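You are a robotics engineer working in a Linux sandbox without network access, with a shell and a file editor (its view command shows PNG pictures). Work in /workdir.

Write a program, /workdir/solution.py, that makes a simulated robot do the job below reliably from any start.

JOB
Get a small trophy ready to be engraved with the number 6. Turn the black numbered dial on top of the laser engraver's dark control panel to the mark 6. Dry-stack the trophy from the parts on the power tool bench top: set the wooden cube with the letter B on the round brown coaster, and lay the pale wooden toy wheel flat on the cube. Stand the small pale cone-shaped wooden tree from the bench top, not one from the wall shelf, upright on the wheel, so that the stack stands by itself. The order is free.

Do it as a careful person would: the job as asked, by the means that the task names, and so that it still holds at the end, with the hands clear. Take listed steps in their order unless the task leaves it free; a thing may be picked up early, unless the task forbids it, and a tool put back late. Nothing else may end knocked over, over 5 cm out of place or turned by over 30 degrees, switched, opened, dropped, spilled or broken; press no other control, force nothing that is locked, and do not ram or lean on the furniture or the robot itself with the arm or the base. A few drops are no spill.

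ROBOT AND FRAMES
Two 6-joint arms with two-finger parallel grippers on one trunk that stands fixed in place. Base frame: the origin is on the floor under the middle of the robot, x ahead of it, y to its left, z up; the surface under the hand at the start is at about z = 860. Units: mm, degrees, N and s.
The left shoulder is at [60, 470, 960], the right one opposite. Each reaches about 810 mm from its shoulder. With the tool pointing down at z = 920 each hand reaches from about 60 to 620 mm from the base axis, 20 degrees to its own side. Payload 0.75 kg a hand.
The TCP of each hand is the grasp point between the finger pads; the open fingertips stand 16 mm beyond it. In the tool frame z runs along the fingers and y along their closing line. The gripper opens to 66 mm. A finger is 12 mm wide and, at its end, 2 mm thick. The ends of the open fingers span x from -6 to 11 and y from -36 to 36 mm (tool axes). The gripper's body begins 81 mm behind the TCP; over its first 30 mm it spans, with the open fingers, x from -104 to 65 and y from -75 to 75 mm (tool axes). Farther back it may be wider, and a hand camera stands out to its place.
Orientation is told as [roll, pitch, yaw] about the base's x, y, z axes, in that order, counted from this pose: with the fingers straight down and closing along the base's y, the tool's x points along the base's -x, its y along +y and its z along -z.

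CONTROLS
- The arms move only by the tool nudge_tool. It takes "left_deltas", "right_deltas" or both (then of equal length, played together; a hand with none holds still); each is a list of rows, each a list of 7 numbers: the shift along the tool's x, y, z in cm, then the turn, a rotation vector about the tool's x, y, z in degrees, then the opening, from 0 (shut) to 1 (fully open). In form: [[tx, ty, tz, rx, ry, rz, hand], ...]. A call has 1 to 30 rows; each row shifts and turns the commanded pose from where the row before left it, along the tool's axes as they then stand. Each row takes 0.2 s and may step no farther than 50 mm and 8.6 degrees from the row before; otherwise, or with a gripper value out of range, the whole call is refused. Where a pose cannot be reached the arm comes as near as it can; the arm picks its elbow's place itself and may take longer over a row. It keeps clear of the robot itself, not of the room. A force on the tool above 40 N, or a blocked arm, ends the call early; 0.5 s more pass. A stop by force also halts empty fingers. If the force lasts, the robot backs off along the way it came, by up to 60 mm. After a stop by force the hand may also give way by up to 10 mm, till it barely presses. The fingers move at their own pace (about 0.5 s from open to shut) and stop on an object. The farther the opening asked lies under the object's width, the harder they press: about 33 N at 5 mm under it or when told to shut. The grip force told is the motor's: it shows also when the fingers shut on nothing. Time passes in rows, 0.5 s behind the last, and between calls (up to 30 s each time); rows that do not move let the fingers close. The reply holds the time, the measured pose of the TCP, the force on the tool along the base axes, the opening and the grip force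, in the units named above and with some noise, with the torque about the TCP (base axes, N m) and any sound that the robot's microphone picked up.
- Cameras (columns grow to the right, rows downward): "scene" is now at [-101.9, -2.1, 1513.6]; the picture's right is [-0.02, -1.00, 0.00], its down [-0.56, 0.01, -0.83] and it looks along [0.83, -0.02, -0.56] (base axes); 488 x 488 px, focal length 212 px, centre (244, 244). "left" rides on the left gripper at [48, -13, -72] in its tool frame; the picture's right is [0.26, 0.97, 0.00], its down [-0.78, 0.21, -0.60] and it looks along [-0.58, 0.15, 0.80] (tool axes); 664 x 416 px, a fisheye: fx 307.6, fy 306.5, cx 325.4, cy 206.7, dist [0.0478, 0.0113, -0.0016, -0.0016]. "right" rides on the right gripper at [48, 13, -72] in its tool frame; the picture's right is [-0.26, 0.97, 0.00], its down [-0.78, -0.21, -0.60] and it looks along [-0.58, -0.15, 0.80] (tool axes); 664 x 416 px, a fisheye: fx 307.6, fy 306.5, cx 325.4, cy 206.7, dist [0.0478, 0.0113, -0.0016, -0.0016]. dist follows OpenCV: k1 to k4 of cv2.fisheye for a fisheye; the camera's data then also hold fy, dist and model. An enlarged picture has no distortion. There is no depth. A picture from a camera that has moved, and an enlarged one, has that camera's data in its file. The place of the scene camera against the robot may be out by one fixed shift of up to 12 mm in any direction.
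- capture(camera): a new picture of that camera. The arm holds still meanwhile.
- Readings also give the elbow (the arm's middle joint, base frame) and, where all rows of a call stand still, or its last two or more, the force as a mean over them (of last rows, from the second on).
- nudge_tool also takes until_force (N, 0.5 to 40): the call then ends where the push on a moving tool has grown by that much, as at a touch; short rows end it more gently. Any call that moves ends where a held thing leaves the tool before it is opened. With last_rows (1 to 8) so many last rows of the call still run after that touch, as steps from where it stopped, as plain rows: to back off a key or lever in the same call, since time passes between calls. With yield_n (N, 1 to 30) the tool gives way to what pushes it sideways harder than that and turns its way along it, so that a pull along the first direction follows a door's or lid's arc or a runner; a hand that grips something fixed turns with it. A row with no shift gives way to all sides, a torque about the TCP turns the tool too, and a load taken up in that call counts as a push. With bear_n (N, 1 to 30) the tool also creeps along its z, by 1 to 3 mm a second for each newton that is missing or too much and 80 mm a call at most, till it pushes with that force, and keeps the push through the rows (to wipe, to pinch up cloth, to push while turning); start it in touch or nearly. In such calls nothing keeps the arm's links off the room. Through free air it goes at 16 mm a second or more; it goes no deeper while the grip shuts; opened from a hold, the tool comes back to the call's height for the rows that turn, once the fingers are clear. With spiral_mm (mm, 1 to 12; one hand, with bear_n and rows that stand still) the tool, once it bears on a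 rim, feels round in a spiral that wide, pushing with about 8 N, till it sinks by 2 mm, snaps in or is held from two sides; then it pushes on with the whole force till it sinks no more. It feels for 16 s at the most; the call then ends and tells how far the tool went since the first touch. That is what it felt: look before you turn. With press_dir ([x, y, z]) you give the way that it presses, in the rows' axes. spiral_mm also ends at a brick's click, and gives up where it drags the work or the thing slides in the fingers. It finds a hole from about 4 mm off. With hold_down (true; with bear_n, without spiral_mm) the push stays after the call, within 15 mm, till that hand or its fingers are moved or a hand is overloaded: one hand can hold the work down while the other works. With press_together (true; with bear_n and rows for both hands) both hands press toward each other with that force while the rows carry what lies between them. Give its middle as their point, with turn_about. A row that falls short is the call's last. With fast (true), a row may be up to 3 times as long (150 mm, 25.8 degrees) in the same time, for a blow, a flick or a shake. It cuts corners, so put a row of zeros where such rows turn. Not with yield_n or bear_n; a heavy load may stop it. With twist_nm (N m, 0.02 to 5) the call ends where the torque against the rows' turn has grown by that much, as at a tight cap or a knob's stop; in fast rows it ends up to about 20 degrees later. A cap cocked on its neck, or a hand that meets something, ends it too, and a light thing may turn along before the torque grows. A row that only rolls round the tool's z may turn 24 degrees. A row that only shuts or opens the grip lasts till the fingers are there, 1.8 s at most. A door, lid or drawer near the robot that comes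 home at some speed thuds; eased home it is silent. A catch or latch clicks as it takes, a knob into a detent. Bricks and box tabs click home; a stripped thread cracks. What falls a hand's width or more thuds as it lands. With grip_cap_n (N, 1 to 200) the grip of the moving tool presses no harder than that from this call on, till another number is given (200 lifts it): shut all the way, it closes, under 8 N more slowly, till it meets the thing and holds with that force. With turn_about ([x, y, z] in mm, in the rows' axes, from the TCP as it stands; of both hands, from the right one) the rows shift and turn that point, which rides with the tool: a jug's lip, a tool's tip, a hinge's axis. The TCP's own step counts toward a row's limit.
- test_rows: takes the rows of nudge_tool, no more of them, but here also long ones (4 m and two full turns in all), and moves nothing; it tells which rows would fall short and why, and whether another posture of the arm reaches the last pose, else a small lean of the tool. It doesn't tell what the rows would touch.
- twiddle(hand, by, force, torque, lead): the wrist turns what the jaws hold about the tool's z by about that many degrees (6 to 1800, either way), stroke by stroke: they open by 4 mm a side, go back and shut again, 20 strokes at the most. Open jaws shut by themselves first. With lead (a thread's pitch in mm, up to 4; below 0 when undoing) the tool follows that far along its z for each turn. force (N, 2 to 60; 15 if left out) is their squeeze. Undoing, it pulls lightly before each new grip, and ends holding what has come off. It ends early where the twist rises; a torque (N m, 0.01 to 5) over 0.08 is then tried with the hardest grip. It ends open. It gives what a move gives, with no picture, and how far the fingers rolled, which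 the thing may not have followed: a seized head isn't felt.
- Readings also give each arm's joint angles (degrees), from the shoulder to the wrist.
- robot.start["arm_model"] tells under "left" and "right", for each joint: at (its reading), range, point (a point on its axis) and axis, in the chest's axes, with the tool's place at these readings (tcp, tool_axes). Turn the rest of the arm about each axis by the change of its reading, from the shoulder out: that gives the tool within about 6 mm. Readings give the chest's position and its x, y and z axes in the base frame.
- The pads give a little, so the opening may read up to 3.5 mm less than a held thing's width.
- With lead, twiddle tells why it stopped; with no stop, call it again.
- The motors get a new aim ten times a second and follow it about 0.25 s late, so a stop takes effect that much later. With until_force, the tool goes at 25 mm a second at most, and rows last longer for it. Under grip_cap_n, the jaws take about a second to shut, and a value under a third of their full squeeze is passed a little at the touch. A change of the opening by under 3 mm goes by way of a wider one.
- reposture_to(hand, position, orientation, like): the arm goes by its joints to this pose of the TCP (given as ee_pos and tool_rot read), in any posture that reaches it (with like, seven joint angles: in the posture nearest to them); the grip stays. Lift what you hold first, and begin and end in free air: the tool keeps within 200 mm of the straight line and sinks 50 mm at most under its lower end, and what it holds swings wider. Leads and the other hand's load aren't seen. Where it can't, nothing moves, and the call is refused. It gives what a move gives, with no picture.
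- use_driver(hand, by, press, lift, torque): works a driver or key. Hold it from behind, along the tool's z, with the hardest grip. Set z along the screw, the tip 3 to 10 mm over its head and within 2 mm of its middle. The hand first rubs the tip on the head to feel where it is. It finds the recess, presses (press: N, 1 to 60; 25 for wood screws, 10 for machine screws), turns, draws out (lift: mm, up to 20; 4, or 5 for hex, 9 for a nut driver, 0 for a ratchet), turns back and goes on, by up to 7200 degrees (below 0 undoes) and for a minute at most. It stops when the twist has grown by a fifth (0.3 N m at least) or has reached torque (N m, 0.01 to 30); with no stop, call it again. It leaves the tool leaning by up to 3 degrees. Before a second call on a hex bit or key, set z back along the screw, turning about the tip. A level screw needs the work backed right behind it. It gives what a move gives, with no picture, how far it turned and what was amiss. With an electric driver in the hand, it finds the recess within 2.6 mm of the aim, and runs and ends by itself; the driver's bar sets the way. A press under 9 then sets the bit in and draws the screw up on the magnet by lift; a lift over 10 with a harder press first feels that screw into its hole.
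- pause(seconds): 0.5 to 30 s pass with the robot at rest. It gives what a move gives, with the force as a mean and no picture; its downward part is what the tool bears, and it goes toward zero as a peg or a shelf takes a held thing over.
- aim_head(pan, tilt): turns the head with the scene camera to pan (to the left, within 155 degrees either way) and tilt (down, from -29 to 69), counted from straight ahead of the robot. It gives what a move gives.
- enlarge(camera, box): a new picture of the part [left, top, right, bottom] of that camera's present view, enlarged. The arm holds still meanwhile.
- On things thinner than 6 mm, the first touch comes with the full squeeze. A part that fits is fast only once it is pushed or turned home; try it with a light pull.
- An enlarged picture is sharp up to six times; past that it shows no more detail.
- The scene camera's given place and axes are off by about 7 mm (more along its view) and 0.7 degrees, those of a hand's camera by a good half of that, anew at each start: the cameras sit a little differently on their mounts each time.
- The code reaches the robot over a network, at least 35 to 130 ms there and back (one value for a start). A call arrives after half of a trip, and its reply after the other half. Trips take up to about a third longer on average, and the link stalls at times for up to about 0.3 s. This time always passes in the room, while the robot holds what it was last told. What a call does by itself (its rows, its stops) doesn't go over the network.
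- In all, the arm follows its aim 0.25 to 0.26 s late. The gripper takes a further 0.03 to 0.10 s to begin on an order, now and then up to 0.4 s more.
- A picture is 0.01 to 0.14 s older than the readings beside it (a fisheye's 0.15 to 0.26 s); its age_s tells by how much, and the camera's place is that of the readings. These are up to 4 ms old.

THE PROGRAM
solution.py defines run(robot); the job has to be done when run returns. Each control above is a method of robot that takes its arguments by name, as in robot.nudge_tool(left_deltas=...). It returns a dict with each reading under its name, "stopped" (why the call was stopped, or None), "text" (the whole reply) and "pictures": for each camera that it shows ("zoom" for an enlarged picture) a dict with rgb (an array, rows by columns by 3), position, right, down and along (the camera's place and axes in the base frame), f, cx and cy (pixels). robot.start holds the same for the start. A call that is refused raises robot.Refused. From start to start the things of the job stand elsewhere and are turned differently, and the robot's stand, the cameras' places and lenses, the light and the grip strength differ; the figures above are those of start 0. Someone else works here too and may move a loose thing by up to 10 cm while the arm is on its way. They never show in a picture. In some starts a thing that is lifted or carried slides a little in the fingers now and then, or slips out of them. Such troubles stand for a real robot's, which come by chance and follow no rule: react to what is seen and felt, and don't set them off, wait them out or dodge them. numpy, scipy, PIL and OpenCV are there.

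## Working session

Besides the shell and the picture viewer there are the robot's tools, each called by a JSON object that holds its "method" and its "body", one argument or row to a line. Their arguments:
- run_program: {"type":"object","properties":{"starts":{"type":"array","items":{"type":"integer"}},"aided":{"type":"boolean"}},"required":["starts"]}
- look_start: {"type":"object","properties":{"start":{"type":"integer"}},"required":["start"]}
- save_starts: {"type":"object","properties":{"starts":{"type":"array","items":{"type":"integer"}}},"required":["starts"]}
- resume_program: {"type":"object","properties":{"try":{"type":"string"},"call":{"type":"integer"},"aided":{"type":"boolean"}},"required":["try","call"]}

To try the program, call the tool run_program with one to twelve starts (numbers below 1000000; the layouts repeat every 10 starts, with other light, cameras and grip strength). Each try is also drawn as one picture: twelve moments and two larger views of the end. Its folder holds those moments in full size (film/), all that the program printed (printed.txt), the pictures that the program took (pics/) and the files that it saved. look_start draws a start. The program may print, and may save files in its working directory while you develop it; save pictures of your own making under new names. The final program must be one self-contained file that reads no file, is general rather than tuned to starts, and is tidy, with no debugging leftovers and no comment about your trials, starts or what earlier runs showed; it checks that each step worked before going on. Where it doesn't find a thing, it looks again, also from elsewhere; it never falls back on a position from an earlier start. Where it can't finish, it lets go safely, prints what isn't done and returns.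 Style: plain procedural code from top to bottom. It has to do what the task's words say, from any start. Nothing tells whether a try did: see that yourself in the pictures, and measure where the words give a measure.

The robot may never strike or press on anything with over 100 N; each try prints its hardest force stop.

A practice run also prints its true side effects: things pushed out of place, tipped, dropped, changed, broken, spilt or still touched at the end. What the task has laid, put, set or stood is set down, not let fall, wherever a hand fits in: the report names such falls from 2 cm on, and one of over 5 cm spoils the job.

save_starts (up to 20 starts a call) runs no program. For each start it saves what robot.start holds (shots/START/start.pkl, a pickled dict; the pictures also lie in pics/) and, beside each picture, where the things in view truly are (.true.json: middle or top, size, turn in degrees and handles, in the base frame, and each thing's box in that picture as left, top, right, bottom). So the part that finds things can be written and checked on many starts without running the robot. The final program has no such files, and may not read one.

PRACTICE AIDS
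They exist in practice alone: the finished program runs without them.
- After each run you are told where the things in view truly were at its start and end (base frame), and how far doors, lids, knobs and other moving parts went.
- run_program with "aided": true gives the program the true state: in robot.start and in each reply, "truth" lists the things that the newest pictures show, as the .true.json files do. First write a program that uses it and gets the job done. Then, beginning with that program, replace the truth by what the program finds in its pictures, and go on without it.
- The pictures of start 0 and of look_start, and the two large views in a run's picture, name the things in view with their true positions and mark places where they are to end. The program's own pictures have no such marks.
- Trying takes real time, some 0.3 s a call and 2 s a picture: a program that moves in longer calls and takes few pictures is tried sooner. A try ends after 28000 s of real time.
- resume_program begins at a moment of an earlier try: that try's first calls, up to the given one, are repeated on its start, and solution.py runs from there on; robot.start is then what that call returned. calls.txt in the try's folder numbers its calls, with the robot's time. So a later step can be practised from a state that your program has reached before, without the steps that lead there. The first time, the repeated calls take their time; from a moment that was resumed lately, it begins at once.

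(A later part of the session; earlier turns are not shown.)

```bash
cd /workdir && cat dev/s2_arm.py && cat dev/s3_survey.py
```

```text
# ---------------------------------------------------------------- the arms

def read_pose(reply, name):
    pose = frame(reply[name + "_ee_pos"])
    turn = Rotation.from_euler("xyz", reply[name + "_tool_rot"], degrees=True)
    pose[:3, :3] = turn.as_matrix() @ np.diag([-1.0, 1.0, -1.0])
    return pose


def leaning(position, azimuth, tilt):
    """Tool poses whose fingers close along a level line and lean by tilt toward the azimuth."""
    level = frame(position, np.multiply.outer(azimuth, (0, 0, 1)))
    return level @ frame(turn=np.multiply.outer(180 - np.asarray(tilt), (0, 1, 0)))


def lean_of(pose):
    azimuth = heading(pose[..., :3, 1]) - 90
    local = frame(turn=np.multiply.outer(-azimuth, (0, 0, 1))) @ pose
    return wrap(azimuth), np.degrees(np.arctan2(local[..., 0, 2], -local[..., 2, 2]))


def to_true(arm, pose):
    true = arm["twist"] @ pose
    true[..., :3, 3] = pose[..., :3, 3] + arm["shift"]
    return true


def to_read(arm, pose):
    read = arm["twist"].T @ pose
    read[..., :3, 3] = pose[..., :3, 3] - arm["shift"]
    return read


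def tool_pose(arm):
    return to_true(arm, arm["read"])


def joints(arm, read):
    """Swing, lift, elbow bend, forearm roll, wrist bend and tool roll for poses as they read."""
    x, y, z = np.moveaxis(read[..., :3, 3] - HAND * read[..., :3, 2] - arm["shoulder"], -1, 0)
    cos = (x * x + y * y + z * z - UPPER_ARM ** 2 - FOREARM ** 2) / (2 * UPPER_ARM * FOREARM)
    bend = np.arccos(np.clip(cos, -1, 1))
    lift = np.arctan2(np.hypot(x, y), z) - np.arctan2(FOREARM * np.sin(bend), UPPER_ARM + FOREARM * np.cos(bend))
    swing, lift, bend = np.degrees([np.arctan2(y, x), lift, bend])
    rest = np.swapaxes(leaning((0, 0, 0), swing, 180 - lift - bend), -1, -2) @ read
    wrist = np.degrees([np.arctan2(rest[..., 1, 2], rest[..., 0, 2]), np.arccos(np.clip(rest[..., 2, 2], -1, 1)),
                        np.arctan2(rest[..., 2, 1], -rest[..., 2, 0])])
    return np.stack([swing, lift, bend, *wrist], axis=-1)


def pose_from_joints(arm, angles):
    pose = frame(arm["shoulder"])
    for angle, axis, link in zip(angles, [2, 1, 1, 2, 1, 2], [0, 0, UPPER_ARM, FOREARM, 0, HAND]):
        pose = pose @ frame((0, 0, link), angle * np.eye(3)[axis])
    return pose


def joint_room(angles):
    """Degrees left before the nearest joint limit, the stretched elbow or the straight wrist."""
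    low, high = np.array([-170, -60, 12, -170, 8, -170]), np.array([170, 80, 150, 170, 124, 170])
    return np.minimum(angles - low, high - angles).min(-1)


def new_arm(start, name):
    read = read_pose(start, name)
    shoulder = np.add(start["arm_model"][name]["point"][1], start["chest position"])
    return {"name": name, "shoulder": shoulder, "home": read, "read": read, "aim": read, "opening": 1.0,
            "width": start[name + "_grip_width"], "trim": np.zeros(6), "rising": np.full(6, 0.5),
            "joints": start[name + "_joint angles"],
            "shift": np.zeros(3), "twist": np.eye(4), "part": None, "held": None,
            "camera": np.linalg.inv(read) @ as_view(start["pictures"][name])["pose"]}


def take_reading(arm, reply):
    arm["read"] = read_pose(reply, arm["name"])
    arm["width"] = reply[arm["name"] + "_grip_width"]
    arm["joints"] = reply[arm["name"] + "_joint angles"]


def lag_at(arm, angles):
    """How far friction and weight keep each joint from its aim, given the way it last went."""
    reach = np.dot([UPPER_ARM, FOREARM], np.sin(np.radians(np.cumsum(angles[1:3]))))
    falling, rising = JOINT_LAG + np.outer(SHOULDER_LAG_PER_MM * reach, np.eye(6)[1])
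    return falling + (rising - falling) * arm["rising"] + arm["trim"]


def resting_aim(arm):
    """The aim at which the arm stays where it is without pushing any way."""
    arm["rising"] = np.full(6, 0.5)
    angles = joints(arm, arm["read"])
    return pose_from_joints(arm, angles - lag_at(arm, angles))


def reset_aim(robot, arm):
    """Make the arm's aim known: order the pose at which it already stands."""
    arm["aim"] = aim = resting_aim(arm)
    turn = Rotation.from_matrix(aim[:3, :3] @ np.diag([-1.0, 1.0, -1.0])).as_euler("xyz", degrees=True)
    try:
        take_reading(arm, robot.reposture_to(hand=arm["name"], position=aim[:3, 3].tolist(),
                                             orientation=turn.tolist(), like=arm["joints"]))
    except robot.Refused:
        arm["aim"] = arm["read"]


def send_aims(robot, arm, aims, rest=1):
    """Lead the arm's aim through poses, then rest for some rows. Tells whether all of that ran."""
    rows = []
    for corner in aims:
        for aim in between(arm["aim"], corner, 48, 8.4):
            step = np.linalg.inv(arm["aim"]) @ aim
            rows.append([*step[:3, 3] / 10, *turn_of(step), arm["opening"]])
            arm["aim"] = aim
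    return send_rows(robot, arm, rows + [[0] * 6 + [arm["opening"]]] * rest)


def send_rows(robot, arm, rows):
    """Play rows, and tell whether all of them ran."""
    for first in range(0, len(rows), 30):
        reply = robot.nudge_tool(**{arm["name"] + "_deltas": np.array(rows[first:first + 30], float).tolist()})
        take_reading(arm, reply)
        if reply["stopped"]:
            print(f"The {arm['name']} arm was stopped: {reply['stopped']}")
            reset_aim(robot, arm)
            return False
    return True


def between(start, end, step=20.0, turn_step=4.0):
    """Poses along the straight way from start to end, the end included."""
    turn = turn_of(np.linalg.inv(start) @ end)
    way = end[:3, 3] - start[:3, 3]
    count = int(max(np.linalg.norm(way) / step, np.linalg.norm(turn) / turn_step)) + 1
    share = np.arange(1, count + 1)[:, None] / count
    return shifted(start @ frame(turn=share * turn), share * way)


def follow(robot, arm, poses, touching=False, tries=3):
    """Go through true poses and ease into the last, aiming each joint ahead by its lag."""
    path = np.vstack([joints(arm, arm["read"]), joints(arm, to_read(arm, poses))])
    aims, before = [], path[0]
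    for angles in [*path[1:-1], *np.outer([0.45, 0.15, 0], path[-2] - path[-1]) + path[-1]]:
        moves = abs(angles - before) > 0.1
        arm["rising"] = np.where(moves, angles > before, arm["rising"])
        before = np.where(moves, angles, before)
        aims.append(pose_from_joints(arm, angles - lag_at(arm, angles)))
    done = send_aims(robot, arm, aims)
    reached = joints(arm, arm["read"])
    if done and not touching:
        arm["trim"] = np.clip(arm["trim"] + 0.7 * (reached - path[-1]), -1.2, 1.2)
    if not done and reached[2] < STRETCHED and tries > 1:
        nearest = np.linalg.norm(path[1:] - reached, axis=1).argmin()
        return follow(robot, arm, poses[nearest:], touching, tries - 1)
    return done


def settle(robot, arm, goal, within=2.0):
    """Go slowly to a true pose and correct until the readings agree."""
    for _ in range(5):
        if not follow(robot, arm, between(tool_pose(arm), goal, 6, 2)):
            return False
        if np.linalg.norm((tool_pose(arm) - goal)[:3, 3]) < within:
            break
    return np.linalg.norm((tool_pose(arm) - goal)[:3, 3]) < within + 3


def set_opening(robot, arm, width, rows=4):
    """Relax the arm and move the fingers by degrees to a width; 0 shuts them with full force."""
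    send_aims(robot, arm, [resting_aim(arm)], rest=0)
    openings = np.linspace(arm["width"], width, rows + 1)[1:].clip(0, OPEN_WIDTH) / OPEN_WIDTH
    arm["opening"] = openings[-1]
    return send_rows(robot, arm, [[0] * 6 + [opening] for opening in [*openings, openings[-1]]])


# ---------------------------------------------------------------- the hand cameras

def hand_view(robot, world, arm):
    """A picture from the hand with the fingers masked. It renews the hand's true pose if it shows enough bench."""
    view = dict(as_view(robot.capture(camera=arm["name"])["pictures"][arm["name"]]), pose=arm["camera"])
    hull = np.add(FINGER_HULL, (0, (arm["width"] - OPEN_WIDTH) / 2, 0))
    hull = np.vstack([hull * share + hull[:, None] * (1 - share) for share in (0.2, 0.5)]).reshape(-1, 3)
    view["hidden"] = grow(hull_mask(view, project(view, hull)) | hull_mask(view, project(view, hull * (1, -1, 1))), 4)
    view["load"] = grow(cover(view, {arm["part"]: arm["held"]} if arm["part"] else {}), 8)
    locate_hand(arm, view, world["ground"])
    view["pose"] = tool_pose(arm) @ arm["camera"]
    return view


def calibrate_camera(arm, picture):
    """Find where the camera sits on the hand from where the open fingertips show."""
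    view = dict(as_view(picture), pose=arm["camera"])
    pose, score = fit(view, "fingers", np.eye(4), [12, 12, 14, 0, 0, 0])
    pose, score = fit(view, "fingers", pose, [4, 4, 8, 0, 0, 0])
    if score > 0.4:
        arm["camera"] = np.linalg.inv(pose) @ arm["camera"]
    return score > 0.4


def grain(rgb, mask):
    """Fine detail of the brightness within the mask."""
    level, weight = colours(rgb, 1.1)[..., 0], mask.astype(np.float32)
    return (level - blur(level * weight, 6) / (blur(weight, 6) + 1e-4)) * weight


def match_patches(expected, known, seen, reach, half=20):
    """Middles of patches of the expected picture, and where they show in the seen one."""
    seen = cv2.copyMakeBorder(seen, reach, reach, reach, reach, cv2.BORDER_CONSTANT)
    pairs = []
    for v in range(half, expected.shape[0] - half, 14):
        for u in range(half, expected.shape[1] - half, 14):
            patch = np.s_[v - half:v + half + 1, u - half:u + half + 1]
            if known[patch].mean() < 0.9:
                continue
            window = seen[v - half:v + half + 2 * reach + 1, u - half:u + half + 2 * reach + 1]
            scores = cv2.matchTemplate(window + np.float32(1e-4) * (np.indices(window.shape).sum(0) % 2 > 0),
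                                       expected[patch], cv2.TM_CCOEFF_NORMED)
            _, best, _, (du, dv) = cv2.minMaxLoc(scores)
            if best > 0.55 and 0 < du < 2 * reach and 0 < dv < 2 * reach:
                pairs.append((u, v, u + du - reach, v + dv - reach))
    return np.array(pairs, float).reshape(-1, 4)


def agreed_change(slopes, misses, tolerance):
    """The pose change on which most matches agree, and which those are."""
    prior = np.diag(1 / np.array([15, 15, 15, 4, 4, 4.0]) ** 2)
    normal, pull = np.einsum("nij,nik->njk", slopes, slopes), np.einsum("nij,ni->nj", slopes, misses)
    picks = np.random.default_rng(0).integers(len(misses), size=(500, 4))
    changes = np.linalg.solve(normal[picks].sum(1) + prior, pull[picks].sum(1)[..., None])[..., 0]
    errors = np.linalg.norm(np.einsum("nij,kj->kni", slopes, changes) - misses, axis=-1)
    error = errors[np.minimum(errors, tolerance).sum(1).argmin()]
    for _ in range(6):
        weight = 1 / (1 + (2 * error / tolerance) ** 2) ** 2
        change = np.linalg.solve(np.tensordot(weight, normal, 1) + prior, weight @ pull)
        error = np.linalg.norm(slopes @ change - misses, axis=-1)
    return change, error < tolerance


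def locate_hand(arm, view, ground):
    """Renew the arm's error by matching its picture to the top view of the bench."""
    pixels = pixel_grid(view["rgb"].shape)
    clear = ~view["hidden"] & ~view["load"] & grow(blur(view["rgb"].max(-1), 2) > 12, -4)
    seen, pose = grain(view["rgb"], clear), tool_pose(arm)
    for reach, tolerance in [(55, 6), (16, 3), (6, 2)]:
        view["pose"] = pose @ arm["camera"]
        points = on_plane(view, pixels, BENCH_Z)
        spots = project(ground, points)
        known = (sample(ground["flat"].astype(np.float32), spots) > 0.99) & (rays(view, pixels)[..., 2] < -0.22)
        pairs = match_patches(grain(sample(ground["rgb"], spots), known), known & clear, seen, reach)
        if len(pairs) < 12:
            return False
        points = on_plane(view, pairs[:, :2], BENCH_Z)
        nudged = [project(dict(view, pose=offset(pose, change) @ arm["camera"]), points) for change in np.eye(6) / 10]
        slopes = (np.stack(nudged, -1) - pairs[:, :2, None]) * 10
        change, agree = agreed_change(slopes, pairs[:, 2:] - pairs[:, :2], tolerance)
        pose = offset(pose, change)
    doubt = np.sqrt(np.diag(np.linalg.pinv(np.einsum("nij,nik->jk", slopes[agree], slopes[agree]))))
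    return agree.sum() >= 20 and doubt.max() < 1 and correct_arm(arm, pose)


def locate_by_panel(arm, view, panel):
    """Renew the arm's error from where the control panel shows in its picture."""
    small = dict(view, rgb=cv2.resize(view["rgb"], None, fx=0.25, fy=0.25, interpolation=cv2.INTER_AREA),
                 hidden=view["hidden"][2::4, 2::4], focal=view["focal"] / 4, centre=(view["centre"] - 1.5) / 4)
    for height in (0, 10, -10):
        pose, _ = fit(small, "panel", shifted(panel, (0, 0, height)), [28, 28, 8, 4, 4, 5])
        for spread in (4, 2):
            pose, score = fit(view, "panel", pose, [spread] * 6)
        if score > GOOD_FIT["knob"]:
            return correct_arm(arm, panel @ np.linalg.inv(pose) @ tool_pose(arm))
    print("The hand does not see the dial.")
    return False


def correct_arm(arm, pose):
    """Take a pose as the tool's true one, if it is plausibly near the reading."""
    shift, turn = (pose - arm["read"])[:3, 3], turn_of(pose @ np.linalg.inv(arm["read"]))
    if np.linalg.norm(shift) > 55 or np.linalg.norm(turn) > 12:
        return False
    arm["shift"], arm["twist"] = shift, frame(turn=turn)
    return True


# ---------------------------------------------------------------- the survey by the head camera

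def close_look(robot, head, point, half=125.0):
    """An enlarged picture that reaches so many mm to each side of a point."""
    middle = project(head, np.asarray(point, float))
    reach = min(half * head["focal"][0] / np.linalg.norm(point - head["pose"][:3, 3]), 200)
    middle = np.clip(middle, reach, np.array(head["rgb"].shape[1::-1]) - reach)
    box = [int(value) for value in [*middle - reach, *middle + reach]]
    view = as_view(robot.enlarge(camera="scene", box=box)["pictures"]["zoom"])
    view["pose"][2, 3] = head["pose"][2, 3]
    return view


def rest_poses(name):
    """The ways in which a thing may rest, most likely first, each at several turns."""
    turns = {"cube": range(0, 90, 15), "panel": range(-15, 16, 5)}.get(name, [0])
    rests = [[frame((0, 0, PANEL_Z if name == "panel" else BENCH_Z), (0, 0, turn)) for turn in turns]]
    if name == "tree":
        rests.append([frame((0, 0, BENCH_Z), (0, 0, turn)) @ LYING_TREE for turn in range(0, 360, 10)])
    return rests


def is_upright(pose):
    return pose[2, 2] > 0.7


def fit_resting(view, name, guess, reach):
    """Fit a thing that may have slid and turned on what it rests on."""
    if not is_upright(guess):
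        return fit(view, name, guess, [4, reach, reach, 12, 5, 0])
    return fit(view, name, guess, [reach, reach, 0, 0, 0, {"cube": 12, "panel": 4}.get(name, 0)])


def fit_by_size(view, name, guess, reach):
    """Fit an upright, unturned thing whose distance is left to its apparent size."""
    ray = guess[:3, 3] - view["pose"][:3, 3]
    chance = np.random.default_rng(0).uniform(-1, 1, (3000, 3))
    seeds = np.outer(chance[:, 0] * 50, [*ray / ray[2], 0, 0, 0])
    seeds[:, :2] += chance[:, 1:] * reach
    return fit(view, name, guess, [150, 150, 150, 0, 0, 0], seeds)


def has_its_colour(view, name, pose):
    """Whether much of a part shows wood that is redder than the bench, or the cube's blue paint."""
    _, red, yellow = view["tint"][cover(view, {name: pose})].T
    right = (red > 0.03) & (yellow > -0.15) | (red < -0.5) & (name == "cube")
    return right.sum() > 0.25 * len(right) + 100


def search(view, name, rests):
    """The five most likely places of a thing anywhere in a top view."""
    grid = np.pad(pixel_grid((26, 26)).reshape(-1, 2) * 5 - 62, ((0, 0), (0, 1)))
    found = []
    for x in np.arange(MAP_LOW[0] + 80, MAP_HIGH[0], 130):
        for y in np.arange(MAP_LOW[1] + 80, MAP_HIGH[1], 130):
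            options = []
            for rest in rests:
                pose = shifted(rest, (x, y, 0))
                edges = edges_of(name, np.linalg.solve(pose, view["pose"][:, 3])[:3])[::3]
                scores = edge_scores(view, edge_fields(view)[0], edges, shifted(pose, grid))
                options.append((scores.max(), shifted(pose, grid[scores.argmax()])))
            found.append(max(options, key=lambda option: option[0]))
    found.sort(key=lambda option: -option[0])
    return list(islice((pose for _, pose in found if name == "panel" or has_its_colour(view, name, pose)), 5))


def find(robot, head, view, name):
    """Search a top view for a thing. Gives its pose and the enlarged picture that confirms it."""
    refine = fit_by_size if name == "coaster" else fit_resting
    for rests in rest_poses(name):
        fits = [refine(view, name, guess, 7) for guess in search(view, name, rests)]
        for guess, _ in sorted(fits, key=lambda option: -option[1])[:2]:
            close = close_look(robot, head, place_points(guess, [(0, 0, HEIGHT.get(name, 0) / 2)])[0])
            pose, score = refine(close, name, guess, 4)
            if score > GOOD_FIT[name]:
                return pose, close
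    return None, None


def read_dial(view, panel):
    """The mark, with its fraction, at which the white pointer on the black knob stands."""
    angles = np.arange(-180, 180, 1.5)
    places = np.pad(pixel_grid((11, 11)).reshape(-1, 2) * 0.6 - 3, ((0, 0), (0, 1)))
    poses = panel @ frame(places[:, None], np.outer(-angles, (0, 0, 1))).reshape(-1, 4, 4)
    brightness = colours(view["rgb"])[..., 0]
    middle, left, right, behind = [
        sample(brightness, project(view, place_points(poses, line_edges(ends, spacing=1)[:, :3]))).mean(1)
        for ends in [[(1, y, 22.6), (12, y, 22.6)] for y in (0, 3.5, -3.5)] + [[(-4, 0, 22), (-10, 0, 22)]]]
    contrast = middle - np.maximum((left + right) / 2, behind)
    return MIDDLE_MARK + angles[contrast.argmax() % len(angles)] / MARK_STEP if contrast.max() > 0.6 else None


def mark_bench(ground, poses):
    """Note in the top view where the bench is bare, and how far each spot is from other gear."""
    things = grow(cover(ground, poses), 8)
    bright, red, yellow = np.moveaxis(ground["tint"], -1, 0)
    gear = (yellow < -0.17) | (bright < -0.8)
    wood = grow(~gear & ~things & (abs(red) < 0.12), -3)
    _, labels, stats, _ = cv2.connectedComponentsWithStats(wood.astype(np.uint8))
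    bench = grow(hull_mask(ground, np.argwhere(labels == 1 + stats[1:, 4].argmax())[:, ::-1]), -12)
    gear = grow(grow(gear & bench & ~things, -7), 7)
    ground["flat"] = bench & ~things & ~grow(gear, 10)
    ground["gear"] = cv2.distanceTransform((~gear).astype(np.uint8), cv2.DIST_L2, 3)


def stack_top(robot, head, coaster, level):
    """How many parts stand on the coaster, of those that were put there, and the top one's pose."""
    for level in range(level, 0, -1):
        name, foot = STACK[level], sum(HEIGHT[below] for below in STACK[:level])
        guess = shifted(coaster, (0, 0, foot))
        view = close_look(robot, head, guess[:3, 3] + (0, 0, HEIGHT[name] / 2))
        pose, score = fit(view, name, guess, [22, 22, 0, 0, 0, 45 * (name == "cube")])
        if score > GOOD_FIT[name]:
            return level, pose
    return 0, coaster


def survey(robot, world, pan):
    """Map the bench, find the panel and the parts, and read the dial. Tells what it didn't find."""
    robot.aim_head(pan=pan, tilt=42)
    head = as_view(robot.capture(camera="scene")["pictures"]["scene"])
    tiles = [close_look(robot, head, (500, y, BENCH_Z), 275) for y in (-300, 0, 300)]
    coaster, _ = find(robot, head, top_view(tiles, BENCH_Z), "coaster")
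    if coaster is None:
        return "coaster"
    # The coaster's known size tells the camera's true height over the bench.
    for view in [head, *tiles]:
        view["pose"][2, 3] += BENCH_Z - coaster[2, 3]
    coaster[2, 3] = BENCH_Z
    panel, close = find(robot, head, top_view(tiles, PANEL_Z), "panel")
    mark = None if panel is None else read_dial(close, panel)
    if mark is None:
        return "dial"
    level, top = stack_top(robot, head, coaster, world["level"])
    poses = {"panel": panel, "knob": panel, "coaster": coaster, STACK[level]: top}
    for below, name in zip(STACK, STACK[1:level]):
        poses[name] = shifted(poses[below], (0, 0, HEIGHT[below]))
    ground = top_view(tiles, BENCH_Z)
    for name in STACK[level + 1:]:
        poses[name], _ = find(robot, head, ground, name)
        if poses[name] is None:
            return name
    mark_bench(ground, poses)
    world.update(ground=ground, poses=poses, mark=mark, level=level)
    return None
```

```bash
cd /workdir && cat dev/s4_plan.py && cat dev/s5_job.py
```

```text
# ---------------------------------------------------------------- planning

def backed(pose, distance):
    return pose @ frame((0, 0, -distance))


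def lifted(pose, height):
    return shifted(pose, (0, 0, height))


def turned(pose, pivot, angles):
    """The pose turned about the upright line through a pivot."""
    return frame(pivot, np.multiply.outer(angles, (0, 0, 1))) @ shifted(pose, -pivot)


def arm_balls(arm, poses, angles):
    """Middles and radii of spheres that enclose the arm and what it holds, for each true pose."""
    half_width = (OPEN_WIDTH if arm["part"] is None else arm["width"]) / 2
    finger = FINGER_BALLS + (0, half_width, 0, 0)
    balls = [finger, finger * (1, -1, 1, 1), HAND_BALLS]
    for _, _, bottom, top, length, _, rounding in SOLIDS.get(arm["part"], []):
        rim = circle_edges(1, 0)[:, :3] * (length * 1.3 + rounding - 7)
        middles = place_points(arm["held"], np.vstack([rim + (0, 0, bottom + 7), [(0, 0, top - 7)]]))
        balls.append(np.pad(middles, ((0, 0), (0, 1)), constant_values=7))
    balls = np.vstack(balls)
    swing, lift = np.radians(angles[:, 0]), np.radians(angles[:, 1])
    upper = UPPER_ARM * np.column_stack([np.sin(lift) * np.cos(swing), np.sin(lift) * np.sin(swing), np.cos(lift)])
    elbow, wrist = (arm["shoulder"] + arm["shift"] + upper)[:, None], place_points(poses, [(0, 0, -HAND)])
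    forearm = wrist + (elbow - wrist) * np.linspace(0, 1, 9)[:, None]
    middles = np.concatenate([place_points(poses, balls[:, :3]), forearm, elbow - upper[:, None] * 0.2], axis=1)
    return middles, np.concatenate([balls[:, 3], [41, 46, 46, 46, 40, 40, 40, 42, 54, 50]])


def clearance(world, middles, radii, ignore):
    """For each set of spheres, the gap to the nearest thing; negative if one touches it or the bench."""
    ground = world["ground"]
    pixels = project(ground, middles * (1, 1, 0) + (0, 0, BENCH_Z)).clip(0, np.array(ground["gear"].shape[::-1]) - 1)
    across = ground["gear"][pixels[..., 1].astype(int), pixels[..., 0].astype(int)]
    gap = np.hypot(across, (middles[..., 2] - BENCH_Z - CLUTTER_HEIGHT).clip(0))
    for name, pose in world["poses"].items():
        local = (middles - pose[:3, 3]) @ pose[:3, :3]
        for x, y, bottom, top, length, width, rounding in SOLIDS[name] if name != ignore else []:
            out = (abs(local - (x, y, (bottom + top) / 2)) - (length, width, (top - bottom) / 2)).clip(0)
            gap = np.minimum(gap, np.hypot((np.hypot(out[..., 0], out[..., 1]) - rounding).clip(0), out[..., 2]))
    return (np.where(middles[..., 2] - radii < BENCH_Z, 0, gap) - radii).min(1)


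def risk(world, arm, poses, ignore=None, wanted_gap=25.0):
    """How awkward true tool poses are: 0 with room to spare, infinite if out of reach or blocked."""
    shape, poses = poses.shape[:-2], poses.reshape(-1, 4, 4)
    angles = joints(arm, to_read(arm, poses))
    room, risks = joint_room(angles), np.full(len(poses), np.inf)
    able = room > 0
    gap = clearance(world, *arm_balls(arm, poses[able], angles[able]), ignore)
    awkward = (1 - room[able] / 20).clip(0) ** 2 + (angles[able, 3] / 150) ** 2 + (angles[able, 5] / 120) ** 2
    awkward += ((STRETCHED - angles[able, 2]) / 15).clip(0) ** 2
    risks[able] = np.where(gap < 0, np.inf, 3 * (1 - gap / wanted_gap).clip(0) ** 2 + awkward)
    return risks.reshape(shape)


def stand_risk(world, arm, poses, ignore):
    """The risk of tool poses together with that of backing out of them."""
    steps = [poses, backed(poses, 20), backed(poses, 40), backed(poses, LOOK_FROM), lifted(poses, 15)]
    return risk(world, arm, np.stack(steps), ignore).max(0)


def grips(name, tilt, short=0.0):
    """Tool poses in a thing's frame that grip it from each side, so many mm short of its middle."""
    grip = leaning((-short, 0, GRIP_HEIGHT[name] + short * 0.7), 0, tilt) @ frame((-3, 0, -GRIP_DEPTH[name]))
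    return turned(grip, np.zeros(3), np.arange(0, 360, 90 if name == "cube" else 7.5))


def best_move(world, arms, name, start, goal):
    """Risk, arm and tool pose of the best grip that takes a part from its pose to a goal."""
    best = (np.inf, None, None)
    tilts = np.arange(20 if name == "tree" else 0, 73, 4)
    for arm, tilt, short in product(arms, tilts, (0, 6, 12) if name == "cube" else (0,)):
        options = grips(name, tilt, short)
        pick_risks = stand_risk(world, arm, start @ options, name)
        if pick_risks.min() < best[0]:
            places = turned(goal @ options[0], goal[:3, 3], np.arange(0, 360, 7.5))
            total = pick_risks.min() + stand_risk(world, arm, places, name).min()
            total += ((tilt - GRIP_TILT[name]) / 30) ** 2 + (short / 12) ** 2
            best = min(best, (total, arm, start @ options[pick_risks.argmin()]), key=lambda move: move[0])
    return best


def free_spots(world):
    """Poses on the bare bench at which a part could be put down for a while."""
    ground = world["ground"]
    room = cv2.distanceTransform(ground["flat"].astype(np.uint8), cv2.DIST_L2, 3)
    pixels = np.argwhere(room[::45, ::45] > 45)[:, ::-1] * 45
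    return frame(on_plane(ground, pixels, BENCH_Z))


def plan_move(world, arms, name, goal):
    """Arm, grip and goal for a part: the stack if one grip gets it there, else a spot on the way."""
    start = world["poses"][name]
    total, arm, pick = best_move(world, arms, name, start, goal)
    if np.isfinite(total):
        return arm, pick, goal
    best = (np.inf, None, None, None)
    for spot in free_spots(world):
        onward = best_move(world, arms, name, spot, goal)[0]
        if onward < best[0]:
            total, arm, pick = best_move(world, arms, name, start, spot)
            total += onward + np.linalg.norm((spot - start)[:3, 3]) / 300
            best = min(best, (total, arm, pick, spot), key=lambda move: move[0])
    return best[1:]


def plan_stroke(world, arms, angle):
    """Arm, grip and angle of the best stroke that turns the knob by the angle, or by whole marks of it."""
    knob = world["poses"]["knob"]
    best = (np.inf, None, None, None)
    for limit in (3, 2, 1):
        stroke = angle if abs(angle) < (limit + 0.5) * MARK_STEP else np.sign(angle) * limit * MARK_STEP
        for arm in arms:
            for tilt in range(0, 61, 5):
                picks = knob @ grips("knob", tilt)
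                arcs = turned(picks[:, None], knob[:3, 3], np.linspace(0, stroke, 7))
                risks = stand_risk(world, arm, arcs, "knob").max(1)
                total = risks.min() + ((tilt - GRIP_TILT["knob"]) / 30) ** 2 + 0.5 * abs(angle - stroke) / MARK_STEP
                best = min(best, (total, arm, picks[risks.argmin()], stroke), key=lambda move: move[0])
    return best[1:]


def lookout(world, arm, pose):
    """A roomy tool pose behind and above the given one, from which the hand camera sees the ground."""
    azimuth, tilt = lean_of(pose)
    choices = np.array(list(product([-50, 0, 50, 100, 150], [-50, 0, 50], [90, 130, 170])), float)
    places = pose[:3, 3] + choices * (-1, 1, 1) @ frame(turn=(0, 0, azimuth))[:3, :3].T
    poses = np.concatenate([leaning(places, azimuth, lean) for lean in np.clip([tilt - 20, tilt], 0, [30, 45])])
    detours = np.linalg.norm((poses - backed(pose, 110))[:, :3, 3], axis=1)
    return poses[np.argmin(risk(world, arm, poses, wanted_gap=60) + detours / 100)]


def plan_way(world, arm, end):
    """Poses along a clear way from where the tool is to the end, low if it carries a part."""
    start = tool_pose(arm)
    random = np.random.default_rng(0)
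    best, least, best_detour = None, np.inf, np.zeros((2, 4))
    for attempt in range(160):
        detour = random.normal(size=(2, 4)) * random.choice([20, 50, 110]) * (attempt > 0)
        detour = best_detour + detour / 3 if attempt % 2 and best is not None else detour
        corners = [backed(shifted(pose, by[:3]), abs(by[3]) / 2) for pose, by in zip([start, end], detour)]
        way = np.vstack([between(one, other) for one, other in zip([start, *corners], [*corners, end])])
        risks = risk(world, arm, way, arm["part"], 25 if arm["part"] else 50)
        risks[0] = min(risks[0], 10)
        height = (way[:, 2, 3] - BENCH_Z) / 100 if arm["part"] else 0
        cost = np.sum(risks + height + 0.3)
        if cost < least:
            best, least, best_detour = way, cost, detour
    return best


# ---------------------------------------------------------------- the steps of the job

def travel(robot, world, arm, end):
    way = plan_way(world, arm, end)
    if way is None:
        print(f"The {arm['name']} arm has no clear way.")
    return way is not None and follow(robot, arm, way)


def go_straight(robot, arm, end, step=10.0):
    return follow(robot, arm, between(tool_pose(arm), end, step))


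def see_again(view, world, name, reach):
    """Renew a part's pose from a hand's picture, and tell whether it is still there."""
    pose, score = fit(view, name, world["poses"][name], [reach, reach, reach / 2, 0, 0, 8 * (name == "cube")])
    if score < GOOD_FIT[name] * 0.8:
        print(f"The {name} is not where it was seen.")
        return False
    world["poses"][name] = pose
    return True


def take_hold(robot, world, arm, name, pick):
    """Close in on a thing, looking at it on the way, and grip it."""
    poses = world["poses"]
    grip = np.linalg.inv(poses[name]) @ pick
    if name != "knob" and travel(robot, world, arm, lookout(world, arm, pick)):
        hand_view(robot, world, arm)
    if not travel(robot, world, arm, backed(pick, LOOK_FROM)):
        return False
    for reach, distance in [(18, 24), (5, 0)]:
        view = hand_view(robot, world, arm)
        if not (locate_by_panel(arm, view, poses[name]) if name == "knob" else see_again(view, world, name, reach)):
            return False
        pick = poses[name] @ grip
        if joint_room(joints(arm, to_read(arm, pick))) < -1:
            print(f"The {name} is out of reach with this grip.")
            return False
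        if not settle(robot, arm, backed(pick, distance), 2 + distance / 12):
            return False
    set_opening(robot, arm, 0, 8)
    if not GRIP_WIDTH[name][0] < arm["width"] < GRIP_WIDTH[name][1]:
        print(f"The fingers missed the {name}.")
        return False
    return True


def turn_dial(robot, world, arms):
    """One stroke of the knob toward the wanted mark. Gives the arm that was used."""
    arm, pick, stroke = plan_stroke(world, arms, (world["mark"] - WANTED_MARK) * MARK_STEP)
    if arm is not None and take_hold(robot, world, arm, "knob", pick):
        knob = world["poses"]["knob"]
        angles = np.linspace(0, stroke, int(abs(stroke) / 3) + 2)[1:]
        follow(robot, arm, knob @ frame(turn=np.outer(angles, (0, 0, 1))) @ np.linalg.inv(knob) @ tool_pose(arm), True)
    return arm


def is_holding(arm):
    return arm["part"] is not None and GRIP_WIDTH[arm["part"]][0] < arm["width"] < GRIP_WIDTH[arm["part"]][1]


def see_load(view, arm):
    """Renew how the part sits in the fingers, since it may have slid."""
    name, tool = arm["part"], tool_pose(arm)
    for spread in ([4, 4, 4, 4, 4, 4 * (name == "cube")], [12, 12, 18, 20, 20, 10 * (name == "cube")]):
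        pose, score = fit(view, name, tool @ arm["held"], spread)
        if score > GOOD_FIT[name]:
            arm["held"] = np.linalg.inv(tool) @ pose
            return


def plan_place(world, arm, goal):
    """The goal turned about its upright so that it suits the arm, and the risk of that."""
    goals = turned(goal, goal[:3, 3], np.arange(0, 360, 5))
    risks = stand_risk(world, dict(arm, part=None), goals @ np.linalg.inv(arm["held"]), arm["part"])
    return goals[risks.argmin()], risks.min()


def see_support(robot, world, arm, support, goal):
    """Look past the held part at what it is to stand on. Gives the goal as seen, or None if that has gone."""
    place = goal @ np.linalg.inv(arm["held"])
    poses = np.stack([lifted(offset(place, (0, side, -back, 0, 0, 0)), 10)
                      for side, back in product((-70, 70), (25, 45))])
    if not travel(robot, world, arm, poses[risk(world, arm, poses, arm["part"]).argmin()]):
        return None
    view = hand_view(robot, world, arm)
    see_load(view, arm)
    past = dict(view, hidden=view["hidden"] | view["load"])
    past.pop("fields")
    if not see_again(past, world, support, 12):
        return None
    goal = goal.copy()
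    goal[:3, 3] = world["poses"][support][:3, 3] + (0, 0, HEIGHT[support])
    return goal


def set_down(robot, world, arm, goal):
    """Lower the held part onto the goal until that bears it, and let go."""
    if not travel(robot, world, arm, lifted(goal @ np.linalg.inv(arm["held"]), 18)):
        return False
    see_load(hand_view(robot, world, arm), arm)
    place = goal @ np.linalg.inv(arm["held"])
    if not settle(robot, arm, lifted(place, 7)):
        return False
    for depth in (5, 9, 13):
        if not follow(robot, arm, between(lifted(place, 7 if depth == 5 else 4 - depth), lifted(place, -depth), 2), True):
            return False
        if tool_pose(arm)[2, 3] > place[2, 3] - depth + 3.5:
            let_go(robot, arm)
            return True
    print(f"Nothing bears the {arm['part']}.")
    go_straight(robot, arm, lifted(place, 18))
    return False


def let_go(robot, arm):
    arm["part"] = None
    set_opening(robot, arm, OPEN_WIDTH)


def stack_part(robot, world, arms):
    """Take the next part to the stack, or nearer to it. Gives the arm that was used."""
    support, name = STACK[world["level"]:world["level"] + 2]
    top = frame(world["poses"][support][:3, 3] + (0, 0, HEIGHT[support]))
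    arm, pick, goal = plan_move(world, arms, name, top)
    if arm is None:
        print(f"No grip takes the {name} to the stack.")
        return None
    if not take_hold(robot, world, arm, name, pick):
        return arm
    origin, onto_stack = world["poses"].pop(name), goal is top
    arm["part"], arm["held"] = name, np.linalg.inv(tool_pose(arm)) @ origin
    go_straight(robot, arm, lifted(tool_pose(arm), 18), 5)
    for _ in range(2):
        if not is_holding(arm):
            break
        seen = plan_place(world, arm, goal)[0]
        if onto_stack:
            seen = see_support(robot, world, arm, support, seen)
        if seen is not None and set_down(robot, world, arm, seen):
            world["poses"][name] = seen
            world["level"] += onto_stack
    if is_holding(arm) and set_down(robot, world, arm, origin):
        world["poses"][name] = origin
    return arm


def withdraw(robot, world, arm):
    """Open the hand, back out the way it points and go home."""
    let_go(robot, arm)
    ways = [between(tool_pose(arm), backed(tool_pose(arm), distance), 8) for distance in (LOOK_FROM, 30)]
    for way in ways:
        if joint_room(joints(arm, to_read(arm, way[-1]))) > 0:
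            follow(robot, arm, way)
            break
    return travel(robot, world, arm, to_true(arm, arm["home"]))


def left_to_do(world):
    todo = [f"stack the {name}" for name in STACK[world["level"] + 1:]]
    return todo if abs(world["mark"] - WANTED_MARK) < 0.25 else [f"turn the dial to {WANTED_MARK}"] + todo


def run(robot):
    arms = [new_arm(robot.start, name) for name in ("left", "right")]
    for arm in arms:
        calibrate_camera(arm, robot.start["pictures"][arm["name"]])
        reset_aim(robot, arm)
    world = {"level": 0, "mark": np.inf}
    for rounds_left in range(14, -1, -1):
        for pan in (0, 30, -30):
            missing = survey(robot, world, pan)
            if missing is None:
                break
            print(f"The {missing} was not found with the head turned to {pan}.")
        todo = left_to_do(world)
        if missing or not todo or not rounds_left:
            break
        arm = turn_dial(robot, world, arms) if "dial" in todo[0] else stack_part(robot, world, arms)
        if arm is None:
            break
        withdraw(robot, world, arm)
    print("Not done: " + ", ".join(todo) + "." if todo else "The dial is set and the trophy stands.")
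```

```bash
cd /workdir && cat dev/logger.py && cat dev/dbg.py && cat dev/fake.py && cat dev/t5.py && cat dev/t6.py && cat lg.sh && ls runs
```

```text
# ======== development logging (not part of the final program)
import pickle as _pickle, time as _time
_LOG = []; _R = {}
class _Spy:
    def __init__(s, robot): s.r = robot; s.start = robot.start; s.Refused = robot.Refused; s.last = robot.start; s.n = 0
    def __getattr__(s, name):
        def call(**kw):
            r = getattr(s.r, name)(**kw); s.n += 1
            if 'clock' in r: s.last = r
            if 'truth' in r: _R['truth'] = r['truth']
            return r
        return call
def _p(*a): _LOG.append(' '.join(str(x) for x in ('[%d %.0fs]' % (_R['r'].n, _R['r'].last['clock']),) + a))
def _wrap(name, after):
    f = globals()[name]
    def g(*a, **k):
        out = f(*a, **k); after(out, *a, **k); return out
    globals()[name] = g
_VIEWS = []
def _fit(out, view, name, guess, spread, seeds=None):
    if 'tint' in view or name == 'fingers' or view['rgb'].shape[0] < 200: return
    d = np.linalg.inv(guess) @ out[0]
    _p('  fit', 'hand' if view['dist'] is not None else 'head', name, '%.2f' % out[1], (out[0] - guess)[:3, 3], turn_of(d), 'at', out[0][:3, 3])
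    _VIEWS.append((_R['r'].n, name, out[0], out[1], {k: (cv2.imencode('.png', v.astype(np.uint8))[1] if k in ('rgb', 'hidden') else v) for k, v in view.items() if k in ('rgb', 'pose', 'dist', 'focal', 'centre', 'hidden')}, guess, spread))
def _tr():
    return [(t['name'][-5:], t['centre'], t.get('tilt')) if 'now' not in t else ('dial', t['now']) for t in _R.get('truth', []) if t['name'] in ('letter block', 'toy wheel', 'turned tree', 'laser engraver numeral dial', 'coaster')]
_wrap('fit', _fit)
_wrap('hand_view', lambda v, r, w, a: _p('look', 'w', a['width'], *_tr()))
_wrap('follow', lambda ok, r, a, poses, t=False, n=0: _p('  go', a['name'][0], len(poses), ok, 'T' * t, poses[-1][:3, 3], np.array(lean_of(poses[-1])).round(0), 'miss', (tool_pose(a) - poses[-1])[:3, 3], 'F%.0f' % np.linalg.norm(r.last[a['name'] + '_wrist_force']), joints(a, a['read'])[1:3].round(0)))
_wrap('correct_arm', lambda ok, a, p: _p('  arm', ok, a['shift'], turn_of(a['twist'])))
_wrap('set_opening', lambda ok, r, a, w, n=4: _p('grip', w, ok, a['width'], tool_pose(a)[:3, 3], 'F', r.last[a['name'] + '_wrist_force']))
_wrap('survey', lambda m, r, w, pan: _p('SURVEY', m, w['mark'], w['level'], *_tr()))
_print = print
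def print(*a): _print(*a); _p('>>>', *a)
_run = run
def run(robot):
    np.set_printoptions(precision=1, suppress=True, linewidth=170); _R['r'] = _Spy(robot); t = _time.time()
    try: _run(_R['r'])
    finally:
        _print('calls', _R['r'].n, 'real', round(_time.time() - t)); open('log.txt', 'w').write('\n'.join(_LOG) + '\n'); _pickle.dump(_VIEWS, open('views.pkl', 'wb'))
import pickle
np.set_printoptions(precision=2,suppress=True,linewidth=170)
def load(run): return pickle.load(open(f'/workdir/runs/{run}/log.pkl','rb'))
TRUE={'cube':'letter block','wheel':'toy wheel','tree':'turned tree','coaster':'coaster','panel':'laser engraver numeral dial'}
def true_pose(truth,name):
    t=[t for t in truth if t['name']==TRUE[name]]
    if not t: return None
    t=t[0]
    if name=='panel': return frame(t['pivot'])
    return frame([*t['centre'][:2],t['foot_top_z'][0]],[0,0,t['yaw']])
def draw(view,items,scale=2,crop=None,text=''):
    im=cv2.resize(view['rgb'],None,fx=scale,fy=scale,interpolation=cv2.INTER_CUBIC); allp=[]
    if 'hidden' in view:
        h=cv2.resize(view['hidden'].astype(np.uint8),None,fx=scale,fy=scale)>0; im[h]=(im[h]*.6+[0,0,90]).astype(np.uint8)
    for name,pose in items:
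        e=open_edges(view,name,pose); px=(project(view,place_points(pose,e[:,:3]))+.5)*scale-.5; allp.append(px)
        for u in px: cv2.circle(im,(int(round(u[0]*4)),int(round(u[1]*4))),4,(0,255,0) if name!='coaster' else (0,255,255),-1,shift=2)
    if crop:
        a=np.vstack(allp); c=(a.min(0)+a.max(0))/2; im=cv2.getRectSubPix(im,(crop,crop),(float(round(c[0]))+.5,float(round(c[1]))+.5))
    cv2.putText(im,text,(3,14),0,.5,(255,0,0),1)
    return im
def sheet(ims,cols,out='/workdir/pics/a.png'):
    h=max(i.shape[0] for i in ims); w=max(i.shape[1] for i in ims); M=np.zeros((h*((len(ims)+cols-1)//cols),w*min(cols,len(ims)),3),np.uint8)
    for k,i in enumerate(ims): M[k//cols*h:k//cols*h+i.shape[0],k%cols*w:k%cols*w+i.shape[1]]=i
    cv2.imwrite(out,M[...,::-1])
def views(run):
    out=[]
    for n,name,pose,score,v,guess,spread in pickle.load(open(f'/workdir/runs/{run}/views.pkl','rb')):
        v=dict(v); v['rgb']=cv2.imdecode(v['rgb'],1)
        if 'hidden' in v: v['hidden']=cv2.imdecode(v['hidden'],0)>0
        out.append((n,name,pose,score,v,guess,spread))
    return out
# a stand-in robot that serves enlargements from logged pictures
for f in ['s0_head.py','s1_vision.py','s2_arm.py','s3_survey.py','dbg.py']: exec(open('/workdir/dev/'+f).read())
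class Fake:
    def __init__(s,run):
        s.L=load(run); s.start=s.L[0]; s.scene=s.L[1]['pictures']['scene']; s.Z=[as_view(s.scene)]+[as_view(e['pictures']['zoom']) for e in s.L if e['tag'].startswith('zoom')]; s.n=0
    def aim_head(s,**k): pass
    def capture(s,camera): return {'pictures':{'scene':s.scene}}
    def enlarge(s,camera,box):
        s.n+=1; p=dict(s.scene); k=488/(box[2]-box[0]); p.update(f=p['f']*k,cx=(p['cx']-box[0])*k,cy=(p['cy']-box[1])*k); p.pop('fy',None)
        v=as_view(p); R=rays(v,pixel_grid((488,488)))*500+v['pose'][:3,3]; im=np.zeros((488,488,3),np.uint8)
        for z in sorted(s.Z,key=lambda z:z['focal'][0]):
            u=project(z,R); ok=(u>1).all(-1)&(u<486).all(-1); im[ok]=sample(z['rgb'],u)[ok]
        p['rgb']=im; return {'pictures':{'zoom':p}}
exec(open('fake.py').read()); import time,sys
ims=[]; W={}; _f=fit_resting
def fit_resting(v,n,g,r):
    P,sc=_f(v,n,g,r); S.append(f'{n[:2]}{sc:.2f}'+('*' if v['rgb'].shape[0]==488 else '')); return P,sc
for s in (0,2,7,11,12,13,14,15,16,17,18,19):
    r=Fake(f'005_start{s}'); w={'level':0,'seen':{}}; t=time.time(); S=[]; miss=survey(r,w,0); print(s,miss,r.n,'%.1fs'%(time.time()-t),w.get('mark'),[(w['poses'][n]-true_pose(r.start['truth'],n))[:2,3].round(0).tolist() for n in TRUE] if not miss else '')
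    if s in(12,17): print(*S)
    if miss: print(*S); continue
    g=w['ground']; im=g['rgb'].copy(); im[~g['flat']]//=2; im[g['gear']==0]=(255,0,0); ims.append(cv2.resize(im,None,fx=.45,fy=.45,interpolation=cv2.INTER_AREA)); g.pop('fields',0); W[s]=(w,{k:v for k,v in r.start.items()})
sheet(ims,6); pickle.dump(W,open('worlds.pkl','wb'))
exec(open('fake.py').read()); exec(open('s4_plan.py').read()); import time
W=pickle.load(open('worlds.pkl','rb'))
def desc(arm,p): return f"{arm['name']} az {lean_of(p)[0]:.0f} tilt {lean_of(p)[1]:.0f} q {joints(arm,p).round(0)}"
for s in (0,11,12,13,14,15,16,7,18,19):
    w,st=W[s]; arms=[new_arm(st,h) for h in('left','right')]; t=time.time()
    arm,pick,stroke=plan_stroke(w,arms,-90); print(s,'dial',desc(arm,pick),stroke,plan_way(w,arm,backed(pick,60)) is not None,'%.1f'%(time.time()-t))
    for below,name in zip(STACK,STACK[1:]):
        t=time.time(); goal=lifted(w['poses'][below],HEIGHT[below]); tot=best_move(w,arms,name,w['poses'][name],goal)[0]; arm,pick,g=plan_move(w,arms,name,goal)
        print('  ',name,'%.1f'%tot,desc(arm,pick) if arm else None,'' if g is goal or g is None else g[:3,3],'%.1f'%(time.time()-t),arm and plan_way(w,arm,backed(pick,60)) is not None,'%.1f'%(time.time()-t))
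        w['poses'][name]=goal
# compact view of a run's log: lg.sh RUN [grep -v pattern]
sed -E "s/\('(dial|block|aster|wheel| tree)', /(/g; s/\.0([],)])/\1/g; s/ +/ /g; s/\[ /[/g; s/, /,/g; s/ True / /; s/ at \[/ @[/" /workdir/runs/$1/log.txt
002_start0
003_start2
004_start1
004_start6
005_start0
005_start11
005_start12
005_start13
005_start14
005_start15
005_start16
005_start17
005_start18
005_start19
005_start2
005_start7
006_start1
007_start21
008_start21
008_start22
008_start23
009_start22
009_start23
010_start14
010_start21
010_start22
011_start30
011_start32
011_start34
011_start36
```

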